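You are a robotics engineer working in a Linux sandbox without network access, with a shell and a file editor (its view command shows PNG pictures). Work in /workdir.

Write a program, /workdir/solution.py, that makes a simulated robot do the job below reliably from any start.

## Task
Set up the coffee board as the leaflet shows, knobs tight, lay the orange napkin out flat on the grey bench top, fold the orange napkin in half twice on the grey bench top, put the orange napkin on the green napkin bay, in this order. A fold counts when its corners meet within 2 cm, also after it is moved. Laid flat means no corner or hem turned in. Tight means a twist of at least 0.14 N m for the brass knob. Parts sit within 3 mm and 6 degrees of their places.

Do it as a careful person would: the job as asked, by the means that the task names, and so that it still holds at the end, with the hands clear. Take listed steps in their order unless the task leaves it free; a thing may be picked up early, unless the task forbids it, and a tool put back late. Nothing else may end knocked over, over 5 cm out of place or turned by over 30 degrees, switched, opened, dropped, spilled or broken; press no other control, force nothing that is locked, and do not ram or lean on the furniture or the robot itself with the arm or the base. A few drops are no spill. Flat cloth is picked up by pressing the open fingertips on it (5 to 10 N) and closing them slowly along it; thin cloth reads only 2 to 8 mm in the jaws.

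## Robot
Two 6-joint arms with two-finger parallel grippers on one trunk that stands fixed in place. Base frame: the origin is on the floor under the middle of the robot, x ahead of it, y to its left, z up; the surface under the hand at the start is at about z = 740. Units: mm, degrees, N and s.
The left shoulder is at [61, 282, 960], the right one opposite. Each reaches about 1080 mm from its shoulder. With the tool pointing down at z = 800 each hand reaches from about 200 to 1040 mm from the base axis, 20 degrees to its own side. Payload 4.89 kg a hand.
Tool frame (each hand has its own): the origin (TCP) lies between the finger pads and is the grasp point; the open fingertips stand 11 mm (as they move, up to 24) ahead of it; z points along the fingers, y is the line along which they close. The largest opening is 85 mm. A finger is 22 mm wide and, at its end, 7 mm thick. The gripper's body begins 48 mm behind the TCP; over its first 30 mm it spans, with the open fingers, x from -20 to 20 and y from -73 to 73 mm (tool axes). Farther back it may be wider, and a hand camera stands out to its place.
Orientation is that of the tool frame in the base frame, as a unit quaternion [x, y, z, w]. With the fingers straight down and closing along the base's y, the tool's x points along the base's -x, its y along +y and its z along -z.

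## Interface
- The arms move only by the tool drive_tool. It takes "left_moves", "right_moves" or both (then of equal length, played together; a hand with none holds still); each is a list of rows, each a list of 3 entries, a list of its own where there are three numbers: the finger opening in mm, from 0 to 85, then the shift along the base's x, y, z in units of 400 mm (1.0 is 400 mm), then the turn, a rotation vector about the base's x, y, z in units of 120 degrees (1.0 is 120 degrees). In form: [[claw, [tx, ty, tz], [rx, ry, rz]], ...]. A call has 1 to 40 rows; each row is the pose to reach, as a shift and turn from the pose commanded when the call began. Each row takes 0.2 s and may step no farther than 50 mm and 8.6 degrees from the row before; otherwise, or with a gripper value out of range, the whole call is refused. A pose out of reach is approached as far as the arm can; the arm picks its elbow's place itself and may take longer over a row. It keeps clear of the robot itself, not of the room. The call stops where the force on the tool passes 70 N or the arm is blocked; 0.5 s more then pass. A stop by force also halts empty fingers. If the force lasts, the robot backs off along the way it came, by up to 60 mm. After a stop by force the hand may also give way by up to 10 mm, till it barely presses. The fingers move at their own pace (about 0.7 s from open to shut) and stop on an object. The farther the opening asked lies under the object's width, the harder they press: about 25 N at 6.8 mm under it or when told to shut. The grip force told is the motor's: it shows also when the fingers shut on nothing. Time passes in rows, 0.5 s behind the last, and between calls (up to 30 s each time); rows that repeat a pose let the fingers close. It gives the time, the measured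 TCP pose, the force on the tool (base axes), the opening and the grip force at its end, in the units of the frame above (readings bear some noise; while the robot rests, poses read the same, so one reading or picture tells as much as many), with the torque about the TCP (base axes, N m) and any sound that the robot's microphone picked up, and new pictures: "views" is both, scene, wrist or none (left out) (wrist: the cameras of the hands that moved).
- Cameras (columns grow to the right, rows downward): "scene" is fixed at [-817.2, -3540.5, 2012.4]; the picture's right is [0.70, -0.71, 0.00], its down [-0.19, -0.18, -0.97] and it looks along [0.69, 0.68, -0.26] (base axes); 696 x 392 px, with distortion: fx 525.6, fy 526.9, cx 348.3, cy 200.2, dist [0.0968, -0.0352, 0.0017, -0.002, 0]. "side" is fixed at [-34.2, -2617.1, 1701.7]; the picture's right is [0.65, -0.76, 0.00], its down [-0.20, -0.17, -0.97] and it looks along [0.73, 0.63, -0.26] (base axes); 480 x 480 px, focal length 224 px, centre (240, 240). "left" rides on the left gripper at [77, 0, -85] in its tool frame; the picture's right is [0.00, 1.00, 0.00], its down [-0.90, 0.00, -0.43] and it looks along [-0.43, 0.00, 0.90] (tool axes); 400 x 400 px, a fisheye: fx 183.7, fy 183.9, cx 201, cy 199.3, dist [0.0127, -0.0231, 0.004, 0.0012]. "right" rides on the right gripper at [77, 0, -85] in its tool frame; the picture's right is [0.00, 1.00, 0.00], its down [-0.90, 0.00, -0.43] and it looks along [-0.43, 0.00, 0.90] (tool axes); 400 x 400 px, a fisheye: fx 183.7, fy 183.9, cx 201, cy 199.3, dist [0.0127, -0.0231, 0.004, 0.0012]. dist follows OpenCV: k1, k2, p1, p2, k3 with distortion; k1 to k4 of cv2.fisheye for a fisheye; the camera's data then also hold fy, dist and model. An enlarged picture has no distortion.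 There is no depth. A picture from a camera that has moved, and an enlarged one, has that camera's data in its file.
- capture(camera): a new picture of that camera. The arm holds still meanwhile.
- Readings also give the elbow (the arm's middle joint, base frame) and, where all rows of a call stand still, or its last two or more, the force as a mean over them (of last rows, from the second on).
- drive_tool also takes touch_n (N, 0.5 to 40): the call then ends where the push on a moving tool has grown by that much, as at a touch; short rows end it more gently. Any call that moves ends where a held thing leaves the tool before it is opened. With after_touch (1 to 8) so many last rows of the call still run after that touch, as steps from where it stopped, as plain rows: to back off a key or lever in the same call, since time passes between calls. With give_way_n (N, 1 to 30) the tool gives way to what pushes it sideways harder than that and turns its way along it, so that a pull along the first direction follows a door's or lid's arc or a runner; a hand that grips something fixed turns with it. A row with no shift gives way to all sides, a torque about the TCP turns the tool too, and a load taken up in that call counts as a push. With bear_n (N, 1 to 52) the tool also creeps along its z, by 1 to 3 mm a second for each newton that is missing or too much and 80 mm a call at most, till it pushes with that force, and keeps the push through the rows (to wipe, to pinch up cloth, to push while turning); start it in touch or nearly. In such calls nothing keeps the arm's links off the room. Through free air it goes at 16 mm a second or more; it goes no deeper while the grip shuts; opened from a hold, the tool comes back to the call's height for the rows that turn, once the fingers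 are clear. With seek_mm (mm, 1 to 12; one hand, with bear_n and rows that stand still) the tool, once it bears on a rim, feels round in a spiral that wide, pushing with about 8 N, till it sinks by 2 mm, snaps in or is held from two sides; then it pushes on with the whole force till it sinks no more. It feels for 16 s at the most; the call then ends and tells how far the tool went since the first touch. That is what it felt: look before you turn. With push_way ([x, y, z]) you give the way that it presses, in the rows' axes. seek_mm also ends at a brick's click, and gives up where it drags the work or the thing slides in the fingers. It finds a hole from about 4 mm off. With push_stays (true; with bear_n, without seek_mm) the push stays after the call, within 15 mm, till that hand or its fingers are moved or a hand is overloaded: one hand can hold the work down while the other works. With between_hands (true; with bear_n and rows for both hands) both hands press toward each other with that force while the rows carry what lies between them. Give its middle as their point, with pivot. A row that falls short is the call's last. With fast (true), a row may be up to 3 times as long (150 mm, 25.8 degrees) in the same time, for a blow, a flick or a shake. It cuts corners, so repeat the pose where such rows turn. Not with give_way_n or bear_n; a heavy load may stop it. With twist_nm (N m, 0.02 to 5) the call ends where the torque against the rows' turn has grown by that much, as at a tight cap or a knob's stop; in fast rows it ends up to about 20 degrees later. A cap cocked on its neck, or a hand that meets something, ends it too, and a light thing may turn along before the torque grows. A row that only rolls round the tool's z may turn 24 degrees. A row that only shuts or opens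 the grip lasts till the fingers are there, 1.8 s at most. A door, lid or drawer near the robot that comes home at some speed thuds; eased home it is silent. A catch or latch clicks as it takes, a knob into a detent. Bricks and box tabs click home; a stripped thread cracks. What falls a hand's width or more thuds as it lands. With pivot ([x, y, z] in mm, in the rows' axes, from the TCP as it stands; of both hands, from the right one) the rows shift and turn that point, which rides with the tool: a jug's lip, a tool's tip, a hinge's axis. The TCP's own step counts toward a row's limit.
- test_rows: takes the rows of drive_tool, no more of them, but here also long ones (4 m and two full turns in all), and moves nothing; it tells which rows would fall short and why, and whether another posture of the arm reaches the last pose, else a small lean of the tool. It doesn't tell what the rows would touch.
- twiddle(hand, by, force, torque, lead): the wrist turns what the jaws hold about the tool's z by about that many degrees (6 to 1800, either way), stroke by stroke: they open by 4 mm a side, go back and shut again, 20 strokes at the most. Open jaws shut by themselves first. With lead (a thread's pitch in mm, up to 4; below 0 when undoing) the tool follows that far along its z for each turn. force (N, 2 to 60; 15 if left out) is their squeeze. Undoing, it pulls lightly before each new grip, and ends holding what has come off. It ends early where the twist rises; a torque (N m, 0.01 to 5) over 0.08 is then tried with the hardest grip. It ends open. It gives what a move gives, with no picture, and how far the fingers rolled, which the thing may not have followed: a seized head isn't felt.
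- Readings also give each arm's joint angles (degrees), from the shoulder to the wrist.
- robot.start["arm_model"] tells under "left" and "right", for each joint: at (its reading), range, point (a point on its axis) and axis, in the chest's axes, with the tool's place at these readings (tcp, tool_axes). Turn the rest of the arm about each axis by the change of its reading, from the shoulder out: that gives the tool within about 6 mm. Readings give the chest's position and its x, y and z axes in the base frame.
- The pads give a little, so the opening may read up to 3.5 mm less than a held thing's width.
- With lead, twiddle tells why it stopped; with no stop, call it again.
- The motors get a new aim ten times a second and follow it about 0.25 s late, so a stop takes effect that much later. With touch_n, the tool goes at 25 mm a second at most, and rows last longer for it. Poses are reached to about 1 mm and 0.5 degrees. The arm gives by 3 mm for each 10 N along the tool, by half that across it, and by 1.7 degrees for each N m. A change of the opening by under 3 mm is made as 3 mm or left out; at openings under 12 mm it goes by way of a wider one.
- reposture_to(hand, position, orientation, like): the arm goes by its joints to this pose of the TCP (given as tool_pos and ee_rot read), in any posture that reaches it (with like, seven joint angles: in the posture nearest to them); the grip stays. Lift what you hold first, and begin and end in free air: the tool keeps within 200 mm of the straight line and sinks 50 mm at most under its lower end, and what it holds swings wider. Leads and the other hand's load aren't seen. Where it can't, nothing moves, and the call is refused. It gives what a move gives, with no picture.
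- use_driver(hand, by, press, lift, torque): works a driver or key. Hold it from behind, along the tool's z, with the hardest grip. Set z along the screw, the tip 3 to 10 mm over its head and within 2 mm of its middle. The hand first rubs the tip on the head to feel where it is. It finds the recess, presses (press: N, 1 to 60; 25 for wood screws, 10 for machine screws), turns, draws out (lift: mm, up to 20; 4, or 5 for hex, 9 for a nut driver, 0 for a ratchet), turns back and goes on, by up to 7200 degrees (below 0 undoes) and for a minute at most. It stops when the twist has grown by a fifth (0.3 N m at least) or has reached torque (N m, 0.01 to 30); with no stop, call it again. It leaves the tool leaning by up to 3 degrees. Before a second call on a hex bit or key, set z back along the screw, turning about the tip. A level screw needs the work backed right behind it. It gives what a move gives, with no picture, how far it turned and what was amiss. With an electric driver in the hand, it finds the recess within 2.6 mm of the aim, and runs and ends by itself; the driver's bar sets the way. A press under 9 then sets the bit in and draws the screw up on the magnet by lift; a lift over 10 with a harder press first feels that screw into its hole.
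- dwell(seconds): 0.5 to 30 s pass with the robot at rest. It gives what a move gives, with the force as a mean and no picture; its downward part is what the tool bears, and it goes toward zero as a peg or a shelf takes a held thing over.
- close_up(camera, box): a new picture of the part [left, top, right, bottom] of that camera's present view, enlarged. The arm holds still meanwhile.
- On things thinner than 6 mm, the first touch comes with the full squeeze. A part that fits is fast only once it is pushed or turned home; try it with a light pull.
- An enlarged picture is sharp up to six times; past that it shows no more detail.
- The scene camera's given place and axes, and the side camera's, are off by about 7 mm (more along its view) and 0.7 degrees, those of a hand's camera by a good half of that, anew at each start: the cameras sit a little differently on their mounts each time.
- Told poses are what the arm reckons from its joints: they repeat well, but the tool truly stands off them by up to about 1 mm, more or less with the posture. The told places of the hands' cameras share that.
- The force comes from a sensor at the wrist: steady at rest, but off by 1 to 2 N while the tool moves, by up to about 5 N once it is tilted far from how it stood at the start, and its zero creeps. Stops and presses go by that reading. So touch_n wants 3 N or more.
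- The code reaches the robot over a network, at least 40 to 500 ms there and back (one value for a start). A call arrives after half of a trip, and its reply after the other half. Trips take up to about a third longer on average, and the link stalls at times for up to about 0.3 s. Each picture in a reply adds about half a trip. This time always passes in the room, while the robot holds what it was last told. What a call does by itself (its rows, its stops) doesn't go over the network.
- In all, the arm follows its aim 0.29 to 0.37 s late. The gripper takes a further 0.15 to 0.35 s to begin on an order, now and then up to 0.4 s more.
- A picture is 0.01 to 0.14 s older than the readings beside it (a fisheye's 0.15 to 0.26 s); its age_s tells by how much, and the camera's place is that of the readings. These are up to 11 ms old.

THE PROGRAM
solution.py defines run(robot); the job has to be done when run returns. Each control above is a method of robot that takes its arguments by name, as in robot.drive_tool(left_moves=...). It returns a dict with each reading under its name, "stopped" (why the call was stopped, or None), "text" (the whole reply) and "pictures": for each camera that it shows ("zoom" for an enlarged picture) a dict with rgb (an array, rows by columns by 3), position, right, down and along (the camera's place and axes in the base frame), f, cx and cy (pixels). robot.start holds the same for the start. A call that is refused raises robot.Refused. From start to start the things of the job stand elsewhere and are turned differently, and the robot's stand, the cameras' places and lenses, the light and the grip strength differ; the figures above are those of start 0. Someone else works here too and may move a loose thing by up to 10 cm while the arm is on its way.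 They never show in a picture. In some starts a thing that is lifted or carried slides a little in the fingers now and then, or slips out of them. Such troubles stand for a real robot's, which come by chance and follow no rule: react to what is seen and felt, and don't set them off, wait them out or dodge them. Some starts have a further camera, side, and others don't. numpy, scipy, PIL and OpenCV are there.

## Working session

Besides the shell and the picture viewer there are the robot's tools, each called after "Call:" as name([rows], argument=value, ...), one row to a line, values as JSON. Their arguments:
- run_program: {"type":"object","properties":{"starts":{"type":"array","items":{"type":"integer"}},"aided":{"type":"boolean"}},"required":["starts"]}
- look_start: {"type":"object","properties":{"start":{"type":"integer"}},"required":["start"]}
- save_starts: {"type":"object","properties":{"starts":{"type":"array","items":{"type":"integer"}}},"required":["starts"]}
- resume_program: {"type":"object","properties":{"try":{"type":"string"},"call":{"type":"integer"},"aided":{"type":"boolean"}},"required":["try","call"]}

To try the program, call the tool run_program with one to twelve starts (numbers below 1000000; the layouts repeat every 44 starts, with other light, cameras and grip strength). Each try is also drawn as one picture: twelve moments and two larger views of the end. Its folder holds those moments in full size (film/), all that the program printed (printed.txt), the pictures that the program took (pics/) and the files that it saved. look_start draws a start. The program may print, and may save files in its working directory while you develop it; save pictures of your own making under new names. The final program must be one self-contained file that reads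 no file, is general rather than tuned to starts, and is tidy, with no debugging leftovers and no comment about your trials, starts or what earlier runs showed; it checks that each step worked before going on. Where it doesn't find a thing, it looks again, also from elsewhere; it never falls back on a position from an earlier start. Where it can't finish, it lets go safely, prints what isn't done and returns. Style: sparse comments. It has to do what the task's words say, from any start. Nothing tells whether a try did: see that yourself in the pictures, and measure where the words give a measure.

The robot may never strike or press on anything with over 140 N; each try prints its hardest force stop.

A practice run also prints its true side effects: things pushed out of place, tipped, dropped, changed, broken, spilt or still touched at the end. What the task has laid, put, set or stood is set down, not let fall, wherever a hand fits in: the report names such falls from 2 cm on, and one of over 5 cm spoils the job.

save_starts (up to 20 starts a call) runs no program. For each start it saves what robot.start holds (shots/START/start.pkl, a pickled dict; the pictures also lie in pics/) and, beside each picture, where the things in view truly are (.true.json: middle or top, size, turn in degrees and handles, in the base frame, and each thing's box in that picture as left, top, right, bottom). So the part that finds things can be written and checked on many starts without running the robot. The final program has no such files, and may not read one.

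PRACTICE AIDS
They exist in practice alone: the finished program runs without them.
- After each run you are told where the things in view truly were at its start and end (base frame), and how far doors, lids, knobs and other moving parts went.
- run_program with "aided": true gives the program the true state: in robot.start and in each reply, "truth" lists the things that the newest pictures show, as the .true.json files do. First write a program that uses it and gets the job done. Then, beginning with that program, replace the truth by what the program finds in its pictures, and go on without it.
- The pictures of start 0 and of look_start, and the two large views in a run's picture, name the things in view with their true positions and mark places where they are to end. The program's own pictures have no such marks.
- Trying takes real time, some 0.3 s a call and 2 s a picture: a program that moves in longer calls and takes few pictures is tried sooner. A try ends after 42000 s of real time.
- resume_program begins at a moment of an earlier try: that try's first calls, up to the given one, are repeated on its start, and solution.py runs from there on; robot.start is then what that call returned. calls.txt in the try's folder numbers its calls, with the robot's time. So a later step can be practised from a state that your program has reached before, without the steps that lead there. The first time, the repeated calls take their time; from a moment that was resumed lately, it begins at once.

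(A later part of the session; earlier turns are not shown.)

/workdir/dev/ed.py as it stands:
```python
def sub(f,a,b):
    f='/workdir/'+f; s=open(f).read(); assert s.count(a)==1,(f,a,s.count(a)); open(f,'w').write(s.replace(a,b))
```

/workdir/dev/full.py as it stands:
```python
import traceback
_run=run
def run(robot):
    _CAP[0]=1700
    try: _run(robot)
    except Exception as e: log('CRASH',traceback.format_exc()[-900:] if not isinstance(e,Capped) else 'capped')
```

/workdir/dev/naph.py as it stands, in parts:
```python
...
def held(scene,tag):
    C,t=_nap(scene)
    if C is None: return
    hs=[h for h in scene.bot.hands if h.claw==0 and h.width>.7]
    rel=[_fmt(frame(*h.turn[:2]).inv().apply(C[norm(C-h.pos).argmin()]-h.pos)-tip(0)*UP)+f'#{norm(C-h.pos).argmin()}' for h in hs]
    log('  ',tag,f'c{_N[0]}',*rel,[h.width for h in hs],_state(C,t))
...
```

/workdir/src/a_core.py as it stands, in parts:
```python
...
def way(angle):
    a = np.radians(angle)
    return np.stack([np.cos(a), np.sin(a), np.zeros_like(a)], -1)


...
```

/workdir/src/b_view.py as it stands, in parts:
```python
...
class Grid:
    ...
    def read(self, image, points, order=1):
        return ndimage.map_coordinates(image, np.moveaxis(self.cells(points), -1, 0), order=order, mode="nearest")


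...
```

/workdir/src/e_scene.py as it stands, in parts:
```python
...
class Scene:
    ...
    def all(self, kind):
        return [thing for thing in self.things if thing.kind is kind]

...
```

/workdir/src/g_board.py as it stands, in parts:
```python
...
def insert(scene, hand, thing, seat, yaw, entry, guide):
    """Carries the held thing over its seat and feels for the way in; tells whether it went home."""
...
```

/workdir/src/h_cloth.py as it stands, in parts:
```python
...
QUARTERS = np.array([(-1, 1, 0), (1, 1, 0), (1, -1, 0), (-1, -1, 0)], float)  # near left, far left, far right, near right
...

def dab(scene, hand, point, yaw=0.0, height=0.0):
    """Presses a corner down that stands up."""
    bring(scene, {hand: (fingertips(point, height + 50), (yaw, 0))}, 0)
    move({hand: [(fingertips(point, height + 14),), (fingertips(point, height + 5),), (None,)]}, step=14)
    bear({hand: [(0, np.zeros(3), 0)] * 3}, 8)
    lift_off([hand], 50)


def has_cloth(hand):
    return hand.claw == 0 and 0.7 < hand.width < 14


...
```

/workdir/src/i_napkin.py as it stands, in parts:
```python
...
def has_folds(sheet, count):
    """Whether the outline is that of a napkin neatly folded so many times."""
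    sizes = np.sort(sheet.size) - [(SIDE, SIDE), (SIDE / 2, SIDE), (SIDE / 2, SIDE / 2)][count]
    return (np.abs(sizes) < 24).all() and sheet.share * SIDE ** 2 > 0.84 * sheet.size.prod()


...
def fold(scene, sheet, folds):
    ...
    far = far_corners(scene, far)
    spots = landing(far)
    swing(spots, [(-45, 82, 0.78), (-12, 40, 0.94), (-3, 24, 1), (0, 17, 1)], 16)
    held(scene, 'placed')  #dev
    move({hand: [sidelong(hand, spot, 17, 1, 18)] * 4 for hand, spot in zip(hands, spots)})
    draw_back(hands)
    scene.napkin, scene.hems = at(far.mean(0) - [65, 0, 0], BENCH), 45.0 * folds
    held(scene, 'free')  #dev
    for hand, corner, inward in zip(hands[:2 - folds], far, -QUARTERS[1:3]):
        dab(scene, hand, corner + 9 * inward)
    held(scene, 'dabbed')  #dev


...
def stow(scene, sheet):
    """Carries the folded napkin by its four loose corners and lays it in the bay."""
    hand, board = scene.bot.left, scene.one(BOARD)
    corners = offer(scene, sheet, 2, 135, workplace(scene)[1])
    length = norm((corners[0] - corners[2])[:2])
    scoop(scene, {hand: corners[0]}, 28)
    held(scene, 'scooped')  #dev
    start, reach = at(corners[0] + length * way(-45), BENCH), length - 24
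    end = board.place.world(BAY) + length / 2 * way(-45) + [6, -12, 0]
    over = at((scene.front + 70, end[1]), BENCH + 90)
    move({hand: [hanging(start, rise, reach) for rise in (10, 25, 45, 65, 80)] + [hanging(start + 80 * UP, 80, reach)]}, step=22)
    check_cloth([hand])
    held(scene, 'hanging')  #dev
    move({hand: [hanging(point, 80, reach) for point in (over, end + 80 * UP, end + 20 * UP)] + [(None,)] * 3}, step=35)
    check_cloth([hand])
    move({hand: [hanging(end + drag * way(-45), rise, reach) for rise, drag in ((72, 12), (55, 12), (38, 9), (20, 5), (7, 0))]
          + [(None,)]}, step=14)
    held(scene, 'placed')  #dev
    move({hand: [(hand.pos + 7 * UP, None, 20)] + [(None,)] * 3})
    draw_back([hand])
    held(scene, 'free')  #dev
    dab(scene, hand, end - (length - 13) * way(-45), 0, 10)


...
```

View /workdir/dev/m.png

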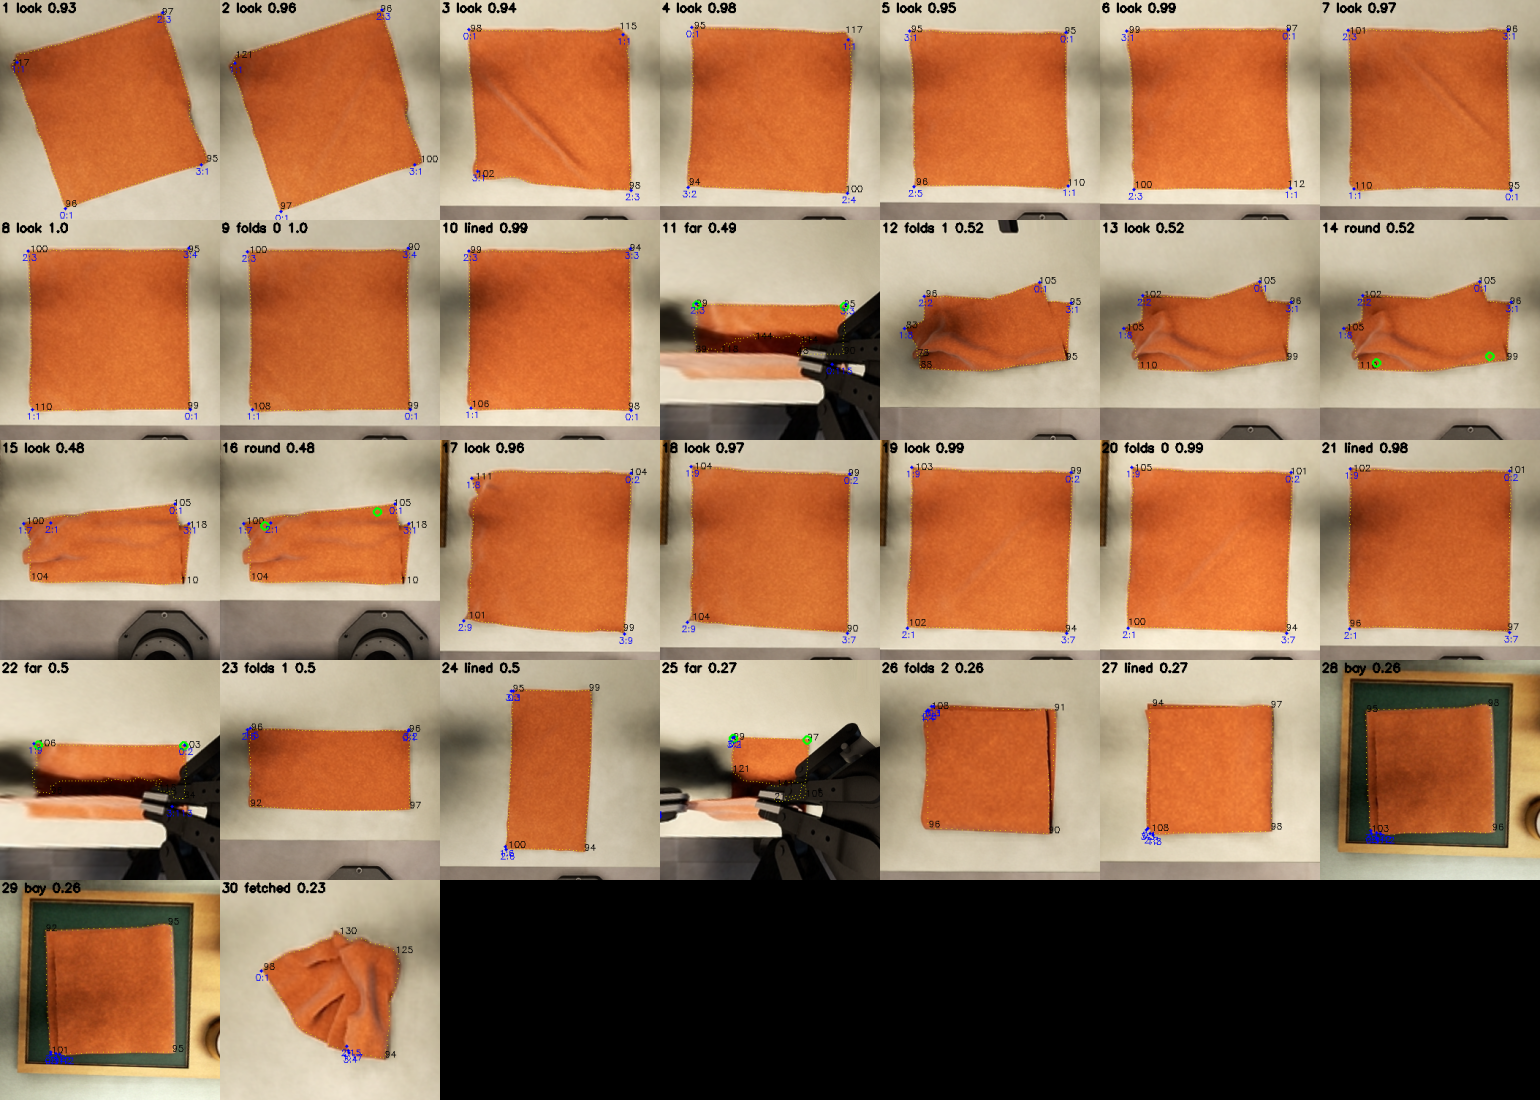

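```bash
cd /workdir && sed -n 96,107p runs/057_start10/trace.txt | sed "s/'head pan[^']*'//" | cut -c1-220; ls runs/057_start10/film
```

```text
96 t=1300.7 rt=448 drive_tool {} left [658.8, 27.0, 960.4] w=17.6 F=[-0.2, -0.5, -0.9] right [651.7, -299.2, 960.0] w=17.6 F=[0.2, -0.6, -0.1]  []
97 t=1303.4 rt=450 drive_tool {} right [430.3, -469.1, 1009.9] w=85.3 F=[0.3, 0.3, -0.2]  []
98 t=1305.5 rt=452 drive_tool {} left [643.0, -10.4, 814.4] w=0.0 F=[-0.6, -0.5, 0.0]  []
99 t=1307.2 rt=455 drive_tool {} left [643.4, -10.3, 770.4] w=0.0 F=[-0.8, -0.3, 0.0]  []
100 t=1308.5 rt=459 drive_tool {'bear_n': 8} left [644.0, -10.7, 765.4] w=0.0 F=[-3.2, 1.6, 11.8]  []
101 t=1310.0 rt=465 drive_tool {} left [643.5, -10.1, 810.0] w=0.0 F=[-0.4, -0.3, -0.4]  []
102 t=1314.6 rt=474 drive_tool {} left [429.9, 650.0, 1009.6] w=84.8 F=[-0.5, -0.5, -0.3]  []
103 t=1317.7 rt=477 drive_tool {} right [640.2, -262.9, 815.1] w=0.0 F=[0.5, -0.1, 0.1]  []
104 t=1319.4 rt=478 drive_tool {} right [641.2, -261.9, 769.5] w=0.0 F=[-0.1, 0.0, 0.5]  []
105 t=1320.8 rt=480 drive_tool {'bear_n': 8} right [641.7, -262.2, 764.1] w=0.0 F=[-1.8, -0.6, 7.0]  []
106 t=1322.3 rt=481 drive_tool {} right [641.1, -262.3, 811.0] w=0.0 F=[0.3, 0.5, -1.1]  []
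107 t=1326.7 rt=485 drive_tool {} left [605.6, 13.4, 1040.3] w=84.8 F=[-0.8, -0.2, -0.7] right [606.0, -285.9, 1040.1] w=85.3 F=[0.1, 0.2, -0.8]  []
00_1082s.png
01_1140s.png
02_1204s.png
03_1204s.png
04_1269s.png
05_1338s.png
06_1409s.png
07_1485s.png
08_1563s.png
09_1563s.png
10_1646s.png
11_1724s.png
```

```bash
cd /workdir && python3 - <<'E'
import sys; sys.path.insert(0,'/workdir/dev')
from ed import sub
H,I='src/h_cloth.py','src/i_napkin.py'
s=open(H).read(); i,j=s.index('def dab('),s.index('def has_cloth(')
open('dev/dab_old.py','w').write(s[i:j]); open(H,'w').write(s[:i]+s[j:])
sub(I,'''    for hand, corner, inward in zip(hands[:2 - folds], far, -QUARTERS[1:3]):
        dab(scene, hand, corner + 9 * inward)
    held(scene, 'dabbed')  #dev
''','')
sub(I,'''    dab(scene, hand, end - (length - 13) * way(-45), 0, 10)
''','')
sub(I,'(np.abs(sizes) < 24).all()','(np.abs(sizes) < 18).all()')
sub(I,'+ [6, -12, 0]','+ [10, -12, 0]')
E
grep -n "dab" src/*.py; sed -n '/^def stow/,/^def look_in_bay/p' src/i_napkin.py | tail -12; cat dev/sumb.sh; dev/mk.sh dev/naph.py dev/full.py
```

```text
    held(scene, 'hanging')  #dev
    move({hand: [hanging(point, 80, reach) for point in (over, end + 80 * UP, end + 20 * UP)] + [(None,)] * 3}, step=35)
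    check_cloth([hand])
    move({hand: [hanging(end + drag * way(-45), rise, reach) for rise, drag in ((72, 12), (55, 12), (38, 9), (20, 5), (7, 0))]
          + [(None,)]}, step=14)
    held(scene, 'placed')  #dev
    move({hand: [(hand.pos + 7 * UP, None, 20)] + [(None,)] * 3})
    draw_back([hand])
    held(scene, 'free')  #dev


def look_in_bay(scene):
#!/bin/bash
for d in runs/$1_start*; do echo "== $d"; grep -h -E '^ trouble|^refind|^ seek|^BOARD|^holder|Lost|Trouble|Error|^missing \[.+\]|^front' $d/log.txt | cut -c1-${2:-170} | uniq -c | head -${3:-14}; done
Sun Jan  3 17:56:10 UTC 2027
```

Call:
run_program(starts=[2,3,7,8,9,13,15,16,17,18,19,20], aided=true)

```text
start 2: the program ran to its end; ended at 2174 s after 734 calls; force stops 0; side effects: cof napkin is still touched; picture: runs/058_start2/film.png
truly, at the start (base frame, mm): coffee board middle [751.0, 244.0, 753.0], turned -91.0 degrees; stand bridge middle [781.0, -54.0, 745.0], turned -85.0 degrees; coffee dripper middle [538.0, 166.0, 771.0], turned -2.0 degrees; stand post middle [896.0, -115.0, 811.0], turned -72.0 degrees; stand post middle [913.0, -168.0, 811.0], turned -72.0 degrees; mesh filter middle [556.0, 301.0, 762.0], turned -71.0 degrees; enamel mug middle [505.0, 440.0, 770.0], turned -179.0 degrees; sugar pot middle [627.0, 604.0, 760.0], turned -12.0 degrees; milk pot middle [550.0, 41.0, 767.0], turned -128.0 degrees; small water glass middle [682.0, 2.0, 771.0], turned -163.0 degrees; sugar pot lid middle [684.0, 507.0, 752.0], turned -91.0 degrees; brass knob middle [770.0, -278.0, 748.0], turned 0.0 degrees; brass knob middle [903.0, -239.0, 748.0], turned 147.0 degrees; orange napkin middle [630.0, -192.0, 752.0], its own corners [[714.0, -84.0, 741.0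], [718.0, -156.0, 741.0], [535.0, -264.0, 741.0], [540.0, -187.0, 777.0]], 35% lying open; grey bench top top [830.0, 50.0, 740.0], turned -90.0 degrees; green napkin bay top [752.0, 342.0, 748.0], turned -91.0 degrees
truly, at the end (base frame, mm): coffee board middle [751.0, 244.0, 753.0], turned -91.0 degrees; stand bridge middle [797.0, 150.0, 863.0], turned 89.0 degrees; coffee dripper middle [797.0, 150.0, 887.0], turned -3.0 degrees; stand post middle [798.0, 208.0, 813.0], turned -3.0 degrees; stand post middle [796.0, 93.0, 813.0], turned -93.0 degrees; mesh filter middle [797.0, 150.0, 898.0], turned -147.0 degrees; enamel mug middle [786.0, 150.0, 778.0], turned -89.0 degrees; sugar pot middle [692.0, 213.0, 768.0], turned -42.0 degrees; milk pot middle [690.0, 149.0, 775.0], turned -85.0 degrees; small water glass middle [690.0, 86.0, 779.0], turned -105.0 degrees; sugar pot lid middle [692.0, 213.0, 793.0], turned -167.0 degrees; brass knob middle [798.0, 208.0, 876.0], turned 52.0 degrees; brass knob middle [796.0, 93.0, 876.0], turned 96.0 degrees; orange napkin middle [589.0, -269.0, 751.0], its own corners [[663.0, -217.0, 744.0], [664.0, -218.0, 741.0], [642.0, -216.0, 797.0], [637.0, -207.0, 791.0]], 27% lying open; grey bench top top [830.0, 50.0, 740.0], turned -90.0 degrees; green napkin bay top [753.0, 342.0, 748.0], turned -91.0 degrees

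start 3: the program ran to its end; ended at 1282 s after 509 calls; force stops 0; side effects: none; picture: runs/058_start3/film.png
truly, at the start (base frame, mm): coffee board middle [706.0, 348.0, 753.0], turned -92.0 degrees; stand bridge middle [756.0, 41.0, 745.0], turned -104.0 degrees; coffee dripper middle [520.0, 282.0, 771.0], turned 93.0 degrees; stand post middle [680.0, -117.0, 811.0], turned -75.0 degrees; stand post middle [694.0, -171.0, 811.0], turned -75.0 degrees; mesh filter middle [508.0, 379.0, 762.0], turned -94.0 degrees; enamel mug middle [493.0, 477.0, 770.0], turned -103.0 degrees; sugar pot middle [660.0, 608.0, 760.0], turned -85.0 degrees; milk pot middle [517.0, 180.0, 767.0], turned -136.0 degrees; small water glass middle [473.0, -4.0, 771.0], turned -165.0 degrees; sugar pot lid middle [559.0, 703.0, 752.0], turned -52.0 degrees; brass knob middle [771.0, -146.0, 748.0], turned -51.0 degrees; brass knob middle [866.0, -326.0, 748.0], turned 168.0 degrees; orange napkin middle [613.0, -6.0, 757.0], its own corners [[687.0, 113.0, 742.0], [696.0, 36.0, 741.0], [516.0, -89.0, 741.0], [591.0, 20.0, 774.0]], 30% lying open; grey bench top top [780.0, 150.0, 740.0], turned -90.0 degrees; green napkin bay top [709.0, 446.0, 748.0], turned -92.0 degrees
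truly, at the end (base frame, mm): coffee board middle [706.0, 347.0, 753.0], turned -92.0 degrees; stand bridge middle [751.0, 252.0, 863.0], turned -92.0 degrees; coffee dripper middle [751.0, 252.0, 887.0], turned 152.0 degrees; stand post middle [752.0, 310.0, 813.0], turned -4.0 degrees; stand post middle [748.0, 196.0, 813.0], turned -94.0 degrees; mesh filter middle [750.0, 253.0, 898.0], turned -172.0 degrees; enamel mug middle [740.0, 253.0, 778.0], turned -92.0 degrees; sugar pot middle [646.0, 318.0, 768.0], turned 152.0 degrees; milk pot middle [644.0, 254.0, 775.0], turned -93.0 degrees; small water glass middle [642.0, 192.0, 779.0], turned -107.0 degrees; sugar pot lid middle [646.0, 318.0, 793.0], turned -130.0 degrees; brass knob middle [752.0, 310.0, 876.0], turned -78.0 degrees; brass knob middle [748.0, 196.0, 876.0], turned -158.0 degrees; orange napkin middle [705.0, 446.0, 752.0], its own corners [[654.0, 514.0, 752.0], [649.0, 510.0, 752.0], [637.0, 510.0, 749.0], [646.0, 515.0, 750.0]], 26% lying open; grey bench top top [780.0, 150.0, 740.0], turned -90.0 degrees; green napkin bay top [710.0, 445.0, 748.0], turned -92.0 degrees

start 7: the program ran to its end; ended at 1545 s after 608 calls; force stops 0; side effects: none; picture: runs/058_start7/film.png
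truly, at the start (base frame, mm): coffee board middle [715.0, 449.0, 753.0], turned -91.0 degrees; stand bridge middle [758.0, 123.0, 745.0], turned 104.0 degrees; coffee dripper middle [477.0, 368.0, 771.0], turned 162.0 degrees; stand post middle [814.0, -12.0, 811.0], turned -88.0 degrees; stand post middle [816.0, -68.0, 811.0], turned -88.0 degrees; mesh filter middle [525.0, 484.0, 762.0], turned -9.0 degrees; enamel mug middle [529.0, 600.0, 770.0], turned -117.0 degrees; sugar pot middle [650.0, 734.0, 760.0], turned -152.0 degrees; milk pot middle [561.0, 196.0, 767.0], turned 151.0 degrees; small water glass middle [551.0, 269.0, 771.0], turned 158.0 degrees; sugar pot lid middle [500.0, 731.0, 752.0], turned 154.0 degrees; brass knob middle [820.0, -279.0, 748.0], turned -71.0 degrees; brass knob middle [757.0, -44.0, 748.0], turned -76.0 degrees; orange napkin middle [590.0, 62.0, 754.0], its own corners [[681.0, 166.0, 743.0], [679.0, 96.0, 741.0], [477.0, 5.0, 750.0], [578.0, 81.0, 783.0]], 31% lying open; grey bench top top [780.0, 250.0, 740.0], turned -90.0 degrees; green napkin bay top [717.0, 547.0, 748.0], turned -91.0 degrees
truly, at the end (base frame, mm): coffee board middle [715.0, 450.0, 753.0], turned -91.0 degrees; stand bridge middle [762.0, 356.0, 863.0], turned -91.0 degrees; coffee dripper middle [761.0, 356.0, 887.0], turned 131.0 degrees; stand post middle [763.0, 414.0, 813.0], turned -3.0 degrees; stand post middle [760.0, 299.0, 813.0], turned -94.0 degrees; mesh filter middle [760.0, 356.0, 898.0], turned -11.0 degrees; enamel mug middle [750.0, 357.0, 778.0], turned -92.0 degrees; sugar pot middle [656.0, 420.0, 768.0], turned 162.0 degrees; milk pot middle [655.0, 355.0, 775.0], turned -104.0 degrees; small water glass middle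 [654.0, 293.0, 779.0], turned -143.0 degrees; sugar pot lid middle [656.0, 419.0, 796.0], turned 77.0 degrees; brass knob middle [763.0, 414.0, 876.0], turned -71.0 degrees; brass knob middle [760.0, 299.0, 876.0], turned -90.0 degrees; orange napkin middle [715.0, 549.0, 751.0], its own corners [[656.0, 615.0, 754.0], [651.0, 618.0, 751.0], [654.0, 617.0, 753.0], [656.0, 616.0, 753.0]], 26% lying open; grey bench top top [780.0, 250.0, 740.0], turned -90.0 degrees; green napkin bay top [718.0, 548.0, 748.0], turned -91.0 degrees

start 8: the program ran to its end; ended at 1030 s after 355 calls; force stops 0; side effects: none; picture: runs/058_start8/film.png
truly, at the start (base frame, mm): coffee board middle [703.0, 230.0, 753.0], turned -87.0 degrees; stand bridge middle [756.0, -122.0, 745.0], turned -94.0 degrees; coffee dripper middle [538.0, 151.0, 771.0], turned -180.0 degrees; stand post middle [890.0, -180.0, 811.0], turned -63.0 degrees; stand post middle [915.0, -230.0, 811.0], turned -63.0 degrees; mesh filter middle [454.0, 305.0, 762.0], turned 121.0 degrees; enamel mug middle [508.0, 436.0, 770.0], turned -13.0 degrees; sugar pot middle [491.0, 536.0, 760.0], turned -105.0 degrees; milk pot middle [552.0, 292.0, 767.0], turned 85.0 degrees; small water glass middle [536.0, -12.0, 771.0], turned 103.0 degrees; sugar pot lid middle [617.0, 488.0, 752.0], turned -82.0 degrees; brass knob middle [670.0, -219.0, 748.0], turned 24.0 degrees; brass knob middle [824.0, -288.0, 748.0], turned 6.0 degrees; orange napkin middle [580.0, -154.0, 756.0], its own corners [[656.0, -38.0, 742.0], [657.0, -133.0, 741.0], [478.0, -232.0, 759.0], [560.0, -151.0, 758.0]], 29% lying open; grey bench top top [780.0, 50.0, 740.0], turned -90.0 degrees; green napkin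 bay top [699.0, 328.0, 748.0], turned -87.0 degrees
truly, at the end (base frame, mm): coffee board middle [704.0, 229.0, 753.0], turned -87.0 degrees; stand bridge middle [756.0, 138.0, 863.0], turned 93.0 degrees; coffee dripper middle [757.0, 138.0, 887.0], turned -177.0 degrees; stand post middle [753.0, 196.0, 813.0], turned 1.0 degrees; stand post middle [759.0, 81.0, 813.0], turned -90.0 degrees; mesh filter middle [756.0, 138.0, 898.0], turned 94.0 degrees; enamel mug middle [746.0, 138.0, 778.0], turned -87.0 degrees; sugar pot middle [536.0, 442.0, 763.0], turned 162.0 degrees; milk pot middle [552.0, 292.0, 767.0], turned 85.0 degrees; small water glass middle [536.0, -12.0, 771.0], turned 103.0 degrees; sugar pot lid middle [617.0, 488.0, 752.0], turned -82.0 degrees; brass knob middle [754.0, 196.0, 876.0], turned -50.0 degrees; brass knob middle [759.0, 81.0, 876.0], turned 53.0 degrees; orange napkin middle [580.0, -154.0, 756.0], its own corners [[656.0, -38.0, 742.0], [657.0, -133.0, 741.0], [478.0, -232.0, 759.0], [560.0, -151.0, 758.0]], 29% lying open; grey bench top top [780.0, 50.0, 740.0], turned -90.0 degrees; green napkin bay top [699.0, 326.0, 748.0], turned -87.0 degrees
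Not done: setting up the coffee board; laying the napkin flat, folding it and putting it on its bay (the sugar pot is not to be found upright on the bench).

start 9: the program ran to its end; ended at 1471 s after 594 calls; force stops 0; side effects: none; picture: runs/058_start9/film.png
truly, at the start (base frame, mm): coffee board middle [761.0, 381.0, 753.0], turned -93.0 degrees; stand bridge middle [817.0, 42.0, 745.0], turned -50.0 degrees; coffee dripper middle [569.0, 243.0, 771.0], turned -86.0 degrees; stand post middle [793.0, -101.0, 811.0], turned -99.0 degrees; stand post middle [785.0, -156.0, 811.0], turned -99.0 degrees; mesh filter middle [561.0, 399.0, 762.0], turned 110.0 degrees; enamel mug middle [649.0, 650.0, 770.0], turned -83.0 degrees; sugar pot middle [523.0, 502.0, 760.0], turned 10.0 degrees; milk pot middle [583.0, 87.0, 767.0], turned -117.0 degrees; small water glass middle [699.0, 121.0, 771.0], turned 93.0 degrees; sugar pot lid middle [602.0, 528.0, 752.0], turned 165.0 degrees; brass knob middle [950.0, -21.0, 748.0], turned -76.0 degrees; brass knob middle [878.0, -173.0, 748.0], turned 176.0 degrees; orange napkin middle [600.0, -72.0, 756.0], its own corners [[712.0, 2.0, 748.0], [683.0, -68.0, 741.0], [486.0, -125.0, 741.0], [489.0, -23.0, 742.0]], 31% lying open; grey bench top top [830.0, 150.0, 740.0], turned -90.0 degrees; green napkin bay top [766.0, 479.0, 748.0], turned -93.0 degrees
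truly, at the end (base frame, mm): coffee board middle [761.0, 381.0, 753.0], turned -93.0 degrees; stand bridge middle [804.0, 286.0, 863.0], turned 87.0 degrees; coffee dripper middle [805.0, 286.0, 887.0], turned -88.0 degrees; stand post middle [807.0, 344.0, 813.0], turned 175.0 degrees; stand post middle [802.0, 229.0, 813.0], turned -95.0 degrees; mesh filter middle [805.0, 285.0, 898.0], turned -132.0 degrees; enamel mug middle [794.0, 287.0, 778.0], turned -93.0 degrees; sugar pot middle [702.0, 351.0, 768.0], turned -53.0 degrees; milk pot middle [698.0, 288.0, 775.0], turned -30.0 degrees; small water glass middle [695.0, 225.0, 779.0], turned 57.0 degrees; sugar pot lid middle [702.0, 351.0, 793.0], turned 88.0 degrees; brass knob middle [802.0, 229.0, 876.0], turned -118.0 degrees; orange napkin middle [762.0, 479.0, 751.0], its own corners [[709.0, 551.0, 755.0], [705.0, 547.0, 755.0], [702.0, 547.0, 749.0], [705.0, 549.0, 749.0]], 26% lying open; grey bench top top [830.0, 150.0, 740.0], turned -90.0 degrees; green napkin bay top [766.0, 479.0, 748.0], turned -93.0 degrees

start 13: the program ran to its end; ended at 2069 s after 839 calls; force stops 0; side effects: none; picture: runs/058_start13/film.png
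truly, at the start (base frame, mm): coffee board middle [723.0, 221.0, 753.0], turned -91.0 degrees; stand bridge middle [682.0, -344.0, 745.0], turned 160.0 degrees; coffee dripper middle [522.0, 182.0, 771.0], turned 121.0 degrees; stand post middle [743.0, -102.0, 811.0], turned -77.0 degrees; stand post middle [756.0, -157.0, 811.0], turned -77.0 degrees; mesh filter middle [493.0, 298.0, 762.0], turned 100.0 degrees; enamel mug middle [647.0, 526.0, 770.0], turned -3.0 degrees; sugar pot middle [501.0, 568.0, 760.0], turned 156.0 degrees; milk pot middle [488.0, -26.0, 767.0], turned -93.0 degrees; small water glass middle [474.0, 84.0, 771.0], turned -152.0 degrees; sugar pot lid middle [553.0, 435.0, 752.0], turned 155.0 degrees; brass knob middle [938.0, -157.0, 748.0], turned -53.0 degrees; brass knob middle [884.0, -297.0, 748.0], turned -86.0 degrees; orange napkin middle [600.0, -206.0, 755.0], its own corners [[675.0, -85.0, 741.0], [683.0, -169.0, 742.0], [504.0, -299.0, 744.0], [578.0, -211.0, 748.0]], 30% lying open; grey bench top top [780.0, 50.0, 740.0], turned -90.0 degrees; green napkin bay top [725.0, 319.0, 748.0], turned -91.0 degrees
truly, at the end (base frame, mm): coffee board middle [723.0, 221.0, 753.0], turned -91.0 degrees; stand bridge middle [771.0, 129.0, 863.0], turned -90.0 degrees; coffee dripper middle [770.0, 128.0, 887.0], turned 60.0 degrees; stand post middle [771.0, 186.0, 813.0], turned -3.0 degrees; stand post middle [769.0, 71.0, 813.0], turned -93.0 degrees; mesh filter middle [770.0, 129.0, 898.0], turned 55.0 degrees; enamel mug middle [760.0, 129.0, 778.0], turned -91.0 degrees; sugar pot middle [666.0, 190.0, 768.0], turned 110.0 degrees; milk pot middle [664.0, 126.0, 775.0], turned -49.0 degrees; small water glass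 middle [664.0, 64.0, 779.0], turned -92.0 degrees; sugar pot lid middle [666.0, 191.0, 793.0], turned 80.0 degrees; brass knob middle [771.0, 186.0, 876.0], turned -122.0 degrees; brass knob middle [769.0, 71.0, 876.0], turned -65.0 degrees; orange napkin middle [540.0, -268.0, 742.0], its own corners [[409.0, -200.0, 729.0], [404.0, -206.0, 744.0], [673.0, -204.0, 751.0], [664.0, -216.0, 749.0]], 51% lying open; grey bench top top [780.0, 50.0, 740.0], turned -90.0 degrees; green napkin bay top [725.0, 319.0, 748.0], turned -91.0 degrees

start 15: the program ran to its end; ended at 1673 s after 682 calls; force stops 0; side effects: none; picture: runs/058_start15/film.png
truly, at the start (base frame, mm): coffee board middle [766.0, 414.0, 753.0], turned -90.0 degrees; stand bridge middle [789.0, 120.0, 745.0], turned -77.0 degrees; coffee dripper middle [567.0, 402.0, 771.0], turned -37.0 degrees; stand post middle [869.0, -22.0, 811.0], turned -101.0 degrees; stand post middle [858.0, -77.0, 811.0], turned -101.0 degrees; mesh filter middle [704.0, 812.0, 762.0], turned -7.0 degrees; enamel mug middle [554.0, 517.0, 770.0], turned 115.0 degrees; sugar pot middle [595.0, 643.0, 760.0], turned -115.0 degrees; milk pot middle [563.0, 210.0, 767.0], turned -90.0 degrees; small water glass middle [528.0, 145.0, 771.0], turned 153.0 degrees; sugar pot lid middle [610.0, 806.0, 752.0], turned -33.0 degrees; brass knob middle [791.0, -84.0, 748.0], turned -161.0 degrees; brass knob middle [969.0, -79.0, 748.0], turned 8.0 degrees; orange napkin middle [617.0, 22.0, 755.0], its own corners [[697.0, 132.0, 741.0], [711.0, 57.0, 745.0], [524.0, -33.0, 741.0], [579.0, 49.0, 766.0]], 28% lying open; grey bench top top [830.0, 250.0, 740.0], turned -90.0 degrees; green napkin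 bay top [765.0, 512.0, 748.0], turned -90.0 degrees
truly, at the end (base frame, mm): coffee board middle [766.0, 413.0, 753.0], turned -90.0 degrees; stand bridge middle [815.0, 320.0, 863.0], turned -90.0 degrees; coffee dripper middle [814.0, 321.0, 887.0], turned -37.0 degrees; stand post middle [814.0, 378.0, 813.0], turned 179.0 degrees; stand post middle [815.0, 263.0, 813.0], turned -92.0 degrees; mesh filter middle [814.0, 321.0, 898.0], turned 38.0 degrees; enamel mug middle [804.0, 321.0, 778.0], turned -89.0 degrees; sugar pot middle [708.0, 381.0, 768.0], turned -159.0 degrees; milk pot middle [708.0, 317.0, 775.0], turned -104.0 degrees; small water glass middle [708.0, 254.0, 779.0], turned -116.0 degrees; sugar pot lid middle [708.0, 381.0, 793.0], turned -108.0 degrees; brass knob middle [814.0, 378.0, 876.0], turned -150.0 degrees; brass knob middle [815.0, 264.0, 876.0], turned 48.0 degrees; orange napkin middle [750.0, 521.0, 752.0], its own corners [[694.0, 586.0, 753.0], [693.0, 581.0, 761.0], [694.0, 580.0, 762.0], [685.0, 587.0, 749.0]], 26% lying open; grey bench top top [830.0, 250.0, 740.0], turned -90.0 degrees; green napkin bay top [765.0, 511.0, 748.0], turned -90.0 degrees

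start 16: the program ran to its end; ended at 1370 s after 543 calls; force stops 0; side effects: none; picture: runs/058_start16/film.png
truly, at the start (base frame, mm): coffee board middle [718.0, 345.0, 753.0], turned -91.0 degrees; stand bridge middle [771.0, 47.0, 745.0], turned -80.0 degrees; coffee dripper middle [551.0, 266.0, 771.0], turned -167.0 degrees; stand post middle [792.0, -110.0, 811.0], turned -103.0 degrees; stand post middle [779.0, -164.0, 811.0], turned -103.0 degrees; mesh filter middle [520.0, 375.0, 762.0], turned -90.0 degrees; enamel mug middle [491.0, 459.0, 770.0], turned 87.0 degrees; sugar pot middle [537.0, 563.0, 760.0], turned -169.0 degrees; milk pot middle [478.0, 161.0, 767.0], turned -76.0 degrees; small water glass middle [566.0, 159.0, 771.0], turned 138.0 degrees; sugar pot lid middle [525.0, 634.0, 752.0], turned 2.0 degrees; brass knob middle [599.0, -212.0, 748.0], turned 13.0 degrees; brass knob middle [756.0, -386.0, 748.0], turned -131.0 degrees; orange napkin middle [553.0, -49.0, 755.0], its own corners [[596.0, 81.0, 741.0], [623.0, 33.0, 741.0], [481.0, -154.0, 748.0], [534.0, -31.0, 760.0]], 30% lying open; grey bench top top [780.0, 150.0, 740.0], turned -90.0 degrees; green napkin bay top [720.0, 443.0, 748.0], turned -91.0 degrees
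truly, at the end (base frame, mm): coffee board middle [718.0, 346.0, 753.0], turned -91.0 degrees; stand bridge middle [764.0, 252.0, 863.0], turned 89.0 degrees; coffee dripper middle [764.0, 252.0, 887.0], turned -124.0 degrees; stand post middle [765.0, 310.0, 813.0], turned 178.0 degrees; stand post middle [763.0, 195.0, 813.0], turned -94.0 degrees; mesh filter middle [764.0, 253.0, 898.0], turned -167.0 degrees; enamel mug middle [753.0, 253.0, 778.0], turned -92.0 degrees; sugar pot middle [659.0, 316.0, 768.0], turned -140.0 degrees; milk pot middle [658.0, 250.0, 775.0], turned -32.0 degrees; small water glass middle [656.0, 188.0, 779.0], turned -119.0 degrees; sugar pot lid middle [659.0, 316.0, 793.0], turned -74.0 degrees; brass knob middle [763.0, 195.0, 876.0], turned -30.0 degrees; brass knob middle [765.0, 310.0, 876.0], turned -144.0 degrees; orange napkin middle [721.0, 444.0, 754.0], its own corners [[661.0, 511.0, 749.0], [666.0, 510.0, 751.0], [671.0, 514.0, 759.0], [665.0, 508.0, 758.0]], 25% lying open; grey bench top top [780.0, 150.0, 740.0], turned -90.0 degrees; green napkin bay top [720.0, 444.0, 748.0], turned -91.0 degrees

start 17: the program ran to its end; ended at 1800 s after 617 calls; force stops 0; side effects: none; picture: runs/058_start17/film.png
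truly, at the start (base frame, mm): coffee board middle [698.0, 369.0, 753.0], turned -87.0 degrees; stand bridge middle [764.0, 25.0, 745.0], turned -109.0 degrees; coffee dripper middle [492.0, 318.0, 771.0], turned -140.0 degrees; stand post middle [637.0, -83.0, 811.0], turned -80.0 degrees; stand post middle [648.0, -138.0, 811.0], turned -80.0 degrees; mesh filter middle [507.0, 435.0, 762.0], turned -76.0 degrees; enamel mug middle [501.0, 547.0, 770.0], turned -77.0 degrees; sugar pot middle [555.0, 675.0, 760.0], turned 82.0 degrees; milk pot middle [489.0, 212.0, 767.0], turned -125.0 degrees; small water glass middle [511.0, 125.0, 771.0], turned 4.0 degrees; sugar pot lid middle [479.0, 637.0, 752.0], turned -26.0 degrees; brass knob middle [729.0, -133.0, 748.0], turned -125.0 degrees; brass knob middle [904.0, 23.0, 748.0], turned -21.0 degrees; orange napkin middle [564.0, -4.0, 758.0], its own corners [[666.0, 82.0, 750.0], [651.0, 15.0, 743.0], [462.0, -53.0, 742.0], [553.0, 35.0, 752.0]], 27% lying open; grey bench top top [780.0, 200.0, 740.0], turned -90.0 degrees; green napkin bay top [693.0, 467.0, 748.0], turned -87.0 degrees
truly, at the end (base frame, mm): coffee board middle [698.0, 369.0, 753.0], turned -87.0 degrees; stand bridge middle [751.0, 279.0, 863.0], turned 93.0 degrees; coffee dripper middle [751.0, 279.0, 887.0], turned -78.0 degrees; stand post middle [747.0, 336.0, 813.0], turned 3.0 degrees; stand post middle [754.0, 222.0, 813.0], turned -89.0 degrees; mesh filter middle [750.0, 279.0, 898.0], turned -103.0 degrees; enamel mug middle [740.0, 278.0, 778.0], turned -86.0 degrees; sugar pot middle [642.0, 335.0, 768.0], turned 25.0 degrees; milk pot middle [644.0, 270.0, 775.0], turned -31.0 degrees; small water glass middle [647.0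, 208.0, 779.0], turned 112.0 degrees; sugar pot lid middle [641.0, 335.0, 794.0], turned -99.0 degrees; brass knob middle [754.0, 222.0, 876.0], turned -90.0 degrees; brass knob middle [747.0, 336.0, 876.0], turned -12.0 degrees; orange napkin middle [686.0, 463.0, 754.0], its own corners [[636.0, 535.0, 749.0], [634.0, 526.0, 752.0], [633.0, 529.0, 750.0], [636.0, 534.0, 749.0]], 24% lying open; grey bench top top [780.0, 200.0, 740.0], turned -90.0 degrees; green napkin bay top [693.0, 467.0, 748.0], turned -87.0 degrees

start 18: the program ran to its end; ended at 1986 s after 752 calls; force stops 0; side effects: cof napkin is still touched; picture: runs/058_start18/film.png
truly, at the start (base frame, mm): coffee board middle [702.0, 273.0, 753.0], turned -92.0 degrees; stand bridge middle [778.0, -58.0, 745.0], turned -74.0 degrees; coffee dripper middle [480.0, 211.0, 771.0], turned -81.0 degrees; stand post middle [887.0, -138.0, 811.0], turned -94.0 degrees; stand post middle [883.0, -194.0, 811.0], turned -94.0 degrees; mesh filter middle [490.0, 313.0, 762.0], turned 177.0 degrees; enamel mug middle [538.0, 416.0, 770.0], turned 157.0 degrees; sugar pot middle [591.0, 572.0, 760.0], turned 47.0 degrees; milk pot middle [492.0, 9.0, 767.0], turned -77.0 degrees; small water glass middle [534.0, 91.0, 771.0], turned 38.0 degrees; sugar pot lid middle [496.0, 545.0, 752.0], turned -80.0 degrees; brass knob middle [699.0, -274.0, 748.0], turned -135.0 degrees; brass knob middle [726.0, -416.0, 748.0], turned -128.0 degrees; orange napkin middle [615.0, -65.0, 756.0], its own corners [[711.0, 20.0, 741.0], [697.0, -45.0, 747.0], [512.0, -111.0, 741.0], [579.0, -63.0, 764.0]], 28% lying open; grey bench top top [780.0, 100.0, 740.0], turned -90.0 degrees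; green napkin bay top [705.0, 371.0, 748.0], turned -92.0 degrees
truly, at the end (base frame, mm): coffee board middle [702.0, 272.0, 753.0], turned -92.0 degrees; stand bridge middle [747.0, 177.0, 863.0], turned 88.0 degrees; coffee dripper middle [747.0, 176.0, 887.0], turned -142.0 degrees; stand post middle [749.0, 235.0, 813.0], turned 176.0 degrees; stand post middle [745.0, 120.0, 813.0], turned -95.0 degrees; mesh filter middle [746.0, 178.0, 898.0], turned 116.0 degrees; enamel mug middle [736.0, 177.0, 778.0], turned -92.0 degrees; sugar pot middle [642.0, 242.0, 768.0], turned -1.0 degrees; milk pot middle [640.0, 177.0, 775.0], turned -3.0 degrees; small water glass middle [638.0, 115.0, 779.0], turned 96.0 degrees; sugar pot lid middle [642.0, 242.0, 793.0], turned -157.0 degrees; brass knob middle [745.0, 120.0, 876.0], turned -146.0 degrees; brass knob middle [749.0, 235.0, 876.0], turned -138.0 degrees; orange napkin middle [602.0, -261.0, 742.0], its own corners [[468.0, -193.0, 741.0], [472.0, -193.0, 751.0], [744.0, -204.0, 741.0], [742.0, -194.0, 741.0]], 50% lying open; grey bench top top [780.0, 100.0, 740.0], turned -90.0 degrees; green napkin bay top [705.0, 369.0, 748.0], turned -92.0 degrees

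start 19: the program ran to its end; ended at 2072 s after 723 calls; force stops 0; side effects: none; picture: runs/058_start19/film.png
truly, at the start (base frame, mm): coffee board middle [693.0, 238.0, 753.0], turned -89.0 degrees; stand bridge middle [783.0, -131.0, 745.0], turned -90.0 degrees; coffee dripper middle [512.0, 146.0, 771.0], turned -13.0 degrees; stand post middle [900.0, -172.0, 811.0], turned -79.0 degrees; stand post middle [910.0, -227.0, 811.0], turned -79.0 degrees; mesh filter middle [518.0, 275.0, 762.0], turned -69.0 degrees; enamel mug middle [618.0, 486.0, 770.0], turned -93.0 degrees; sugar pot middle [484.0, 596.0, 760.0], turned -166.0 degrees; milk pot middle [577.0, -10.0, 767.0], turned -172.0 degrees; small water glass middle [482.0, -81.0, 771.0], turned 4.0 degrees; sugar pot lid middle [492.0, 377.0, 752.0], turned -64.0 degrees; brass knob middle [790.0, -396.0, 748.0], turned 159.0 degrees; brass knob middle [737.0, -352.0, 748.0], turned 141.0 degrees; orange napkin middle [607.0, -170.0, 755.0], its own corners [[696.0, -72.0, 743.0], [691.0, -127.0, 741.0], [513.0, -254.0, 741.0], [579.0, -130.0, 766.0]], 27% lying open; grey bench top top [780.0, 50.0, 740.0], turned -90.0 degrees; green napkin bay top [690.0, 336.0, 748.0], turned -89.0 degrees
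truly, at the end (base frame, mm): coffee board middle [693.0, 238.0, 753.0], turned -89.0 degrees; stand bridge middle [742.0, 146.0, 863.0], turned -89.0 degrees; coffee dripper middle [742.0, 146.0, 887.0], turned -13.0 degrees; stand post middle [741.0, 204.0, 813.0], turned -1.0 degrees; stand post middle [744.0, 89.0, 813.0], turned -91.0 degrees; mesh filter middle [743.0, 146.0, 898.0], turned -23.0 degrees; enamel mug middle [732.0, 146.0, 778.0], turned -89.0 degrees; sugar pot middle [634.0, 205.0, 768.0], turned 150.0 degrees; milk pot middle [636.0, 141.0, 775.0], turned 175.0 degrees; small water glass middle [639.0, 79.0, 779.0], turned 104.0 degrees; sugar pot lid middle [635.0, 205.0, 793.0], turned -138.0 degrees; brass knob middle [741.0, 204.0, 876.0], turned -133.0 degrees; brass knob middle [744.0, 89.0, 876.0], turned 169.0 degrees; orange napkin middle [536.0, -343.0, 741.0], its own corners [[671.0, -205.0, 746.0], [403.0, -211.0, 736.0], [402.0, -483.0, 734.0], [674.0, -477.0, 741.0]], 98% lying open; grey bench top top [780.0, 50.0, 740.0], turned -90.0 degrees; green napkin bay top [690.0, 336.0, 748.0], turned -89.0 degrees

start 20: the program ran to its end; ended at 1483 s after 580 calls; force stops 0; side effects: none; picture: runs/058_start20/film.png
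truly, at the start (base frame, mm): coffee board middle [749.0, 391.0, 753.0], turned -90.0 degrees; stand bridge middle [680.0, -189.0, 745.0], turned -160.0 degrees; coffee dripper middle [811.0, 129.0, 771.0], turned -158.0 degrees; stand post middle [847.0, -27.0, 811.0], turned -96.0 degrees; stand post middle [841.0, -83.0, 811.0], turned -96.0 degrees; mesh filter middle [566.0, 350.0, 762.0], turned -5.0 degrees; enamel mug middle [587.0, 703.0, 770.0], turned 175.0 degrees; sugar pot middle [586.0, 556.0, 760.0], turned -42.0 degrees; milk pot middle [546.0, 194.0, 767.0], turned -66.0 degrees; small water glass middle [520.0, 106.0, 771.0], turned 75.0 degrees; sugar pot lid middle [710.0, 676.0, 752.0], turned -81.0 degrees; brass knob middle [916.0, -54.0, 748.0], turned 138.0 degrees; brass knob middle [737.0, -95.0, 748.0], turned -62.0 degrees; orange napkin middle [650.0, 26.0, 756.0], its own corners [[739.0, 126.0, 742.0], [740.0, 66.0, 742.0], [562.0, -28.0, 741.0], [628.0, 58.0, 759.0]], 31% lying open; grey bench top top [830.0, 200.0, 740.0], turned -90.0 degrees; green napkin bay top [749.0, 489.0, 748.0], turned -90.0 degrees
truly, at the end (base frame, mm): coffee board middle [749.0, 391.0, 753.0], turned -90.0 degrees; stand bridge middle [797.0, 298.0, 863.0], turned 90.0 degrees; coffee dripper middle [798.0, 298.0, 887.0], turned 141.0 degrees; stand post middle [797.0, 356.0, 813.0], turned 178.0 degrees; stand post middle [797.0, 241.0, 813.0], turned -92.0 degrees; mesh filter middle [796.0, 297.0, 898.0], turned -65.0 degrees; enamel mug middle [786.0, 298.0, 778.0], turned -90.0 degrees; sugar pot middle [690.0, 358.0, 768.0], turned -88.0 degrees; milk pot middle [690.0, 295.0, 775.0], turned -65.0 degrees; small water glass middle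 [690.0, 233.0, 779.0], turned 150.0 degrees; sugar pot lid middle [691.0, 358.0, 793.0], turned -156.0 degrees; brass knob middle [797.0, 356.0, 876.0], turned 96.0 degrees; brass knob middle [797.0, 241.0, 876.0], turned -157.0 degrees; orange napkin middle [742.0, 492.0, 751.0], its own corners [[684.0, 558.0, 750.0], [681.0, 555.0, 758.0], [682.0, 552.0, 767.0], [677.0, 557.0, 749.0]], 26% lying open; grey bench top top [830.0, 200.0, 740.0], turned -90.0 degrees; green napkin bay top [749.0, 489.0, 748.0], turned -90.0 degrees
```

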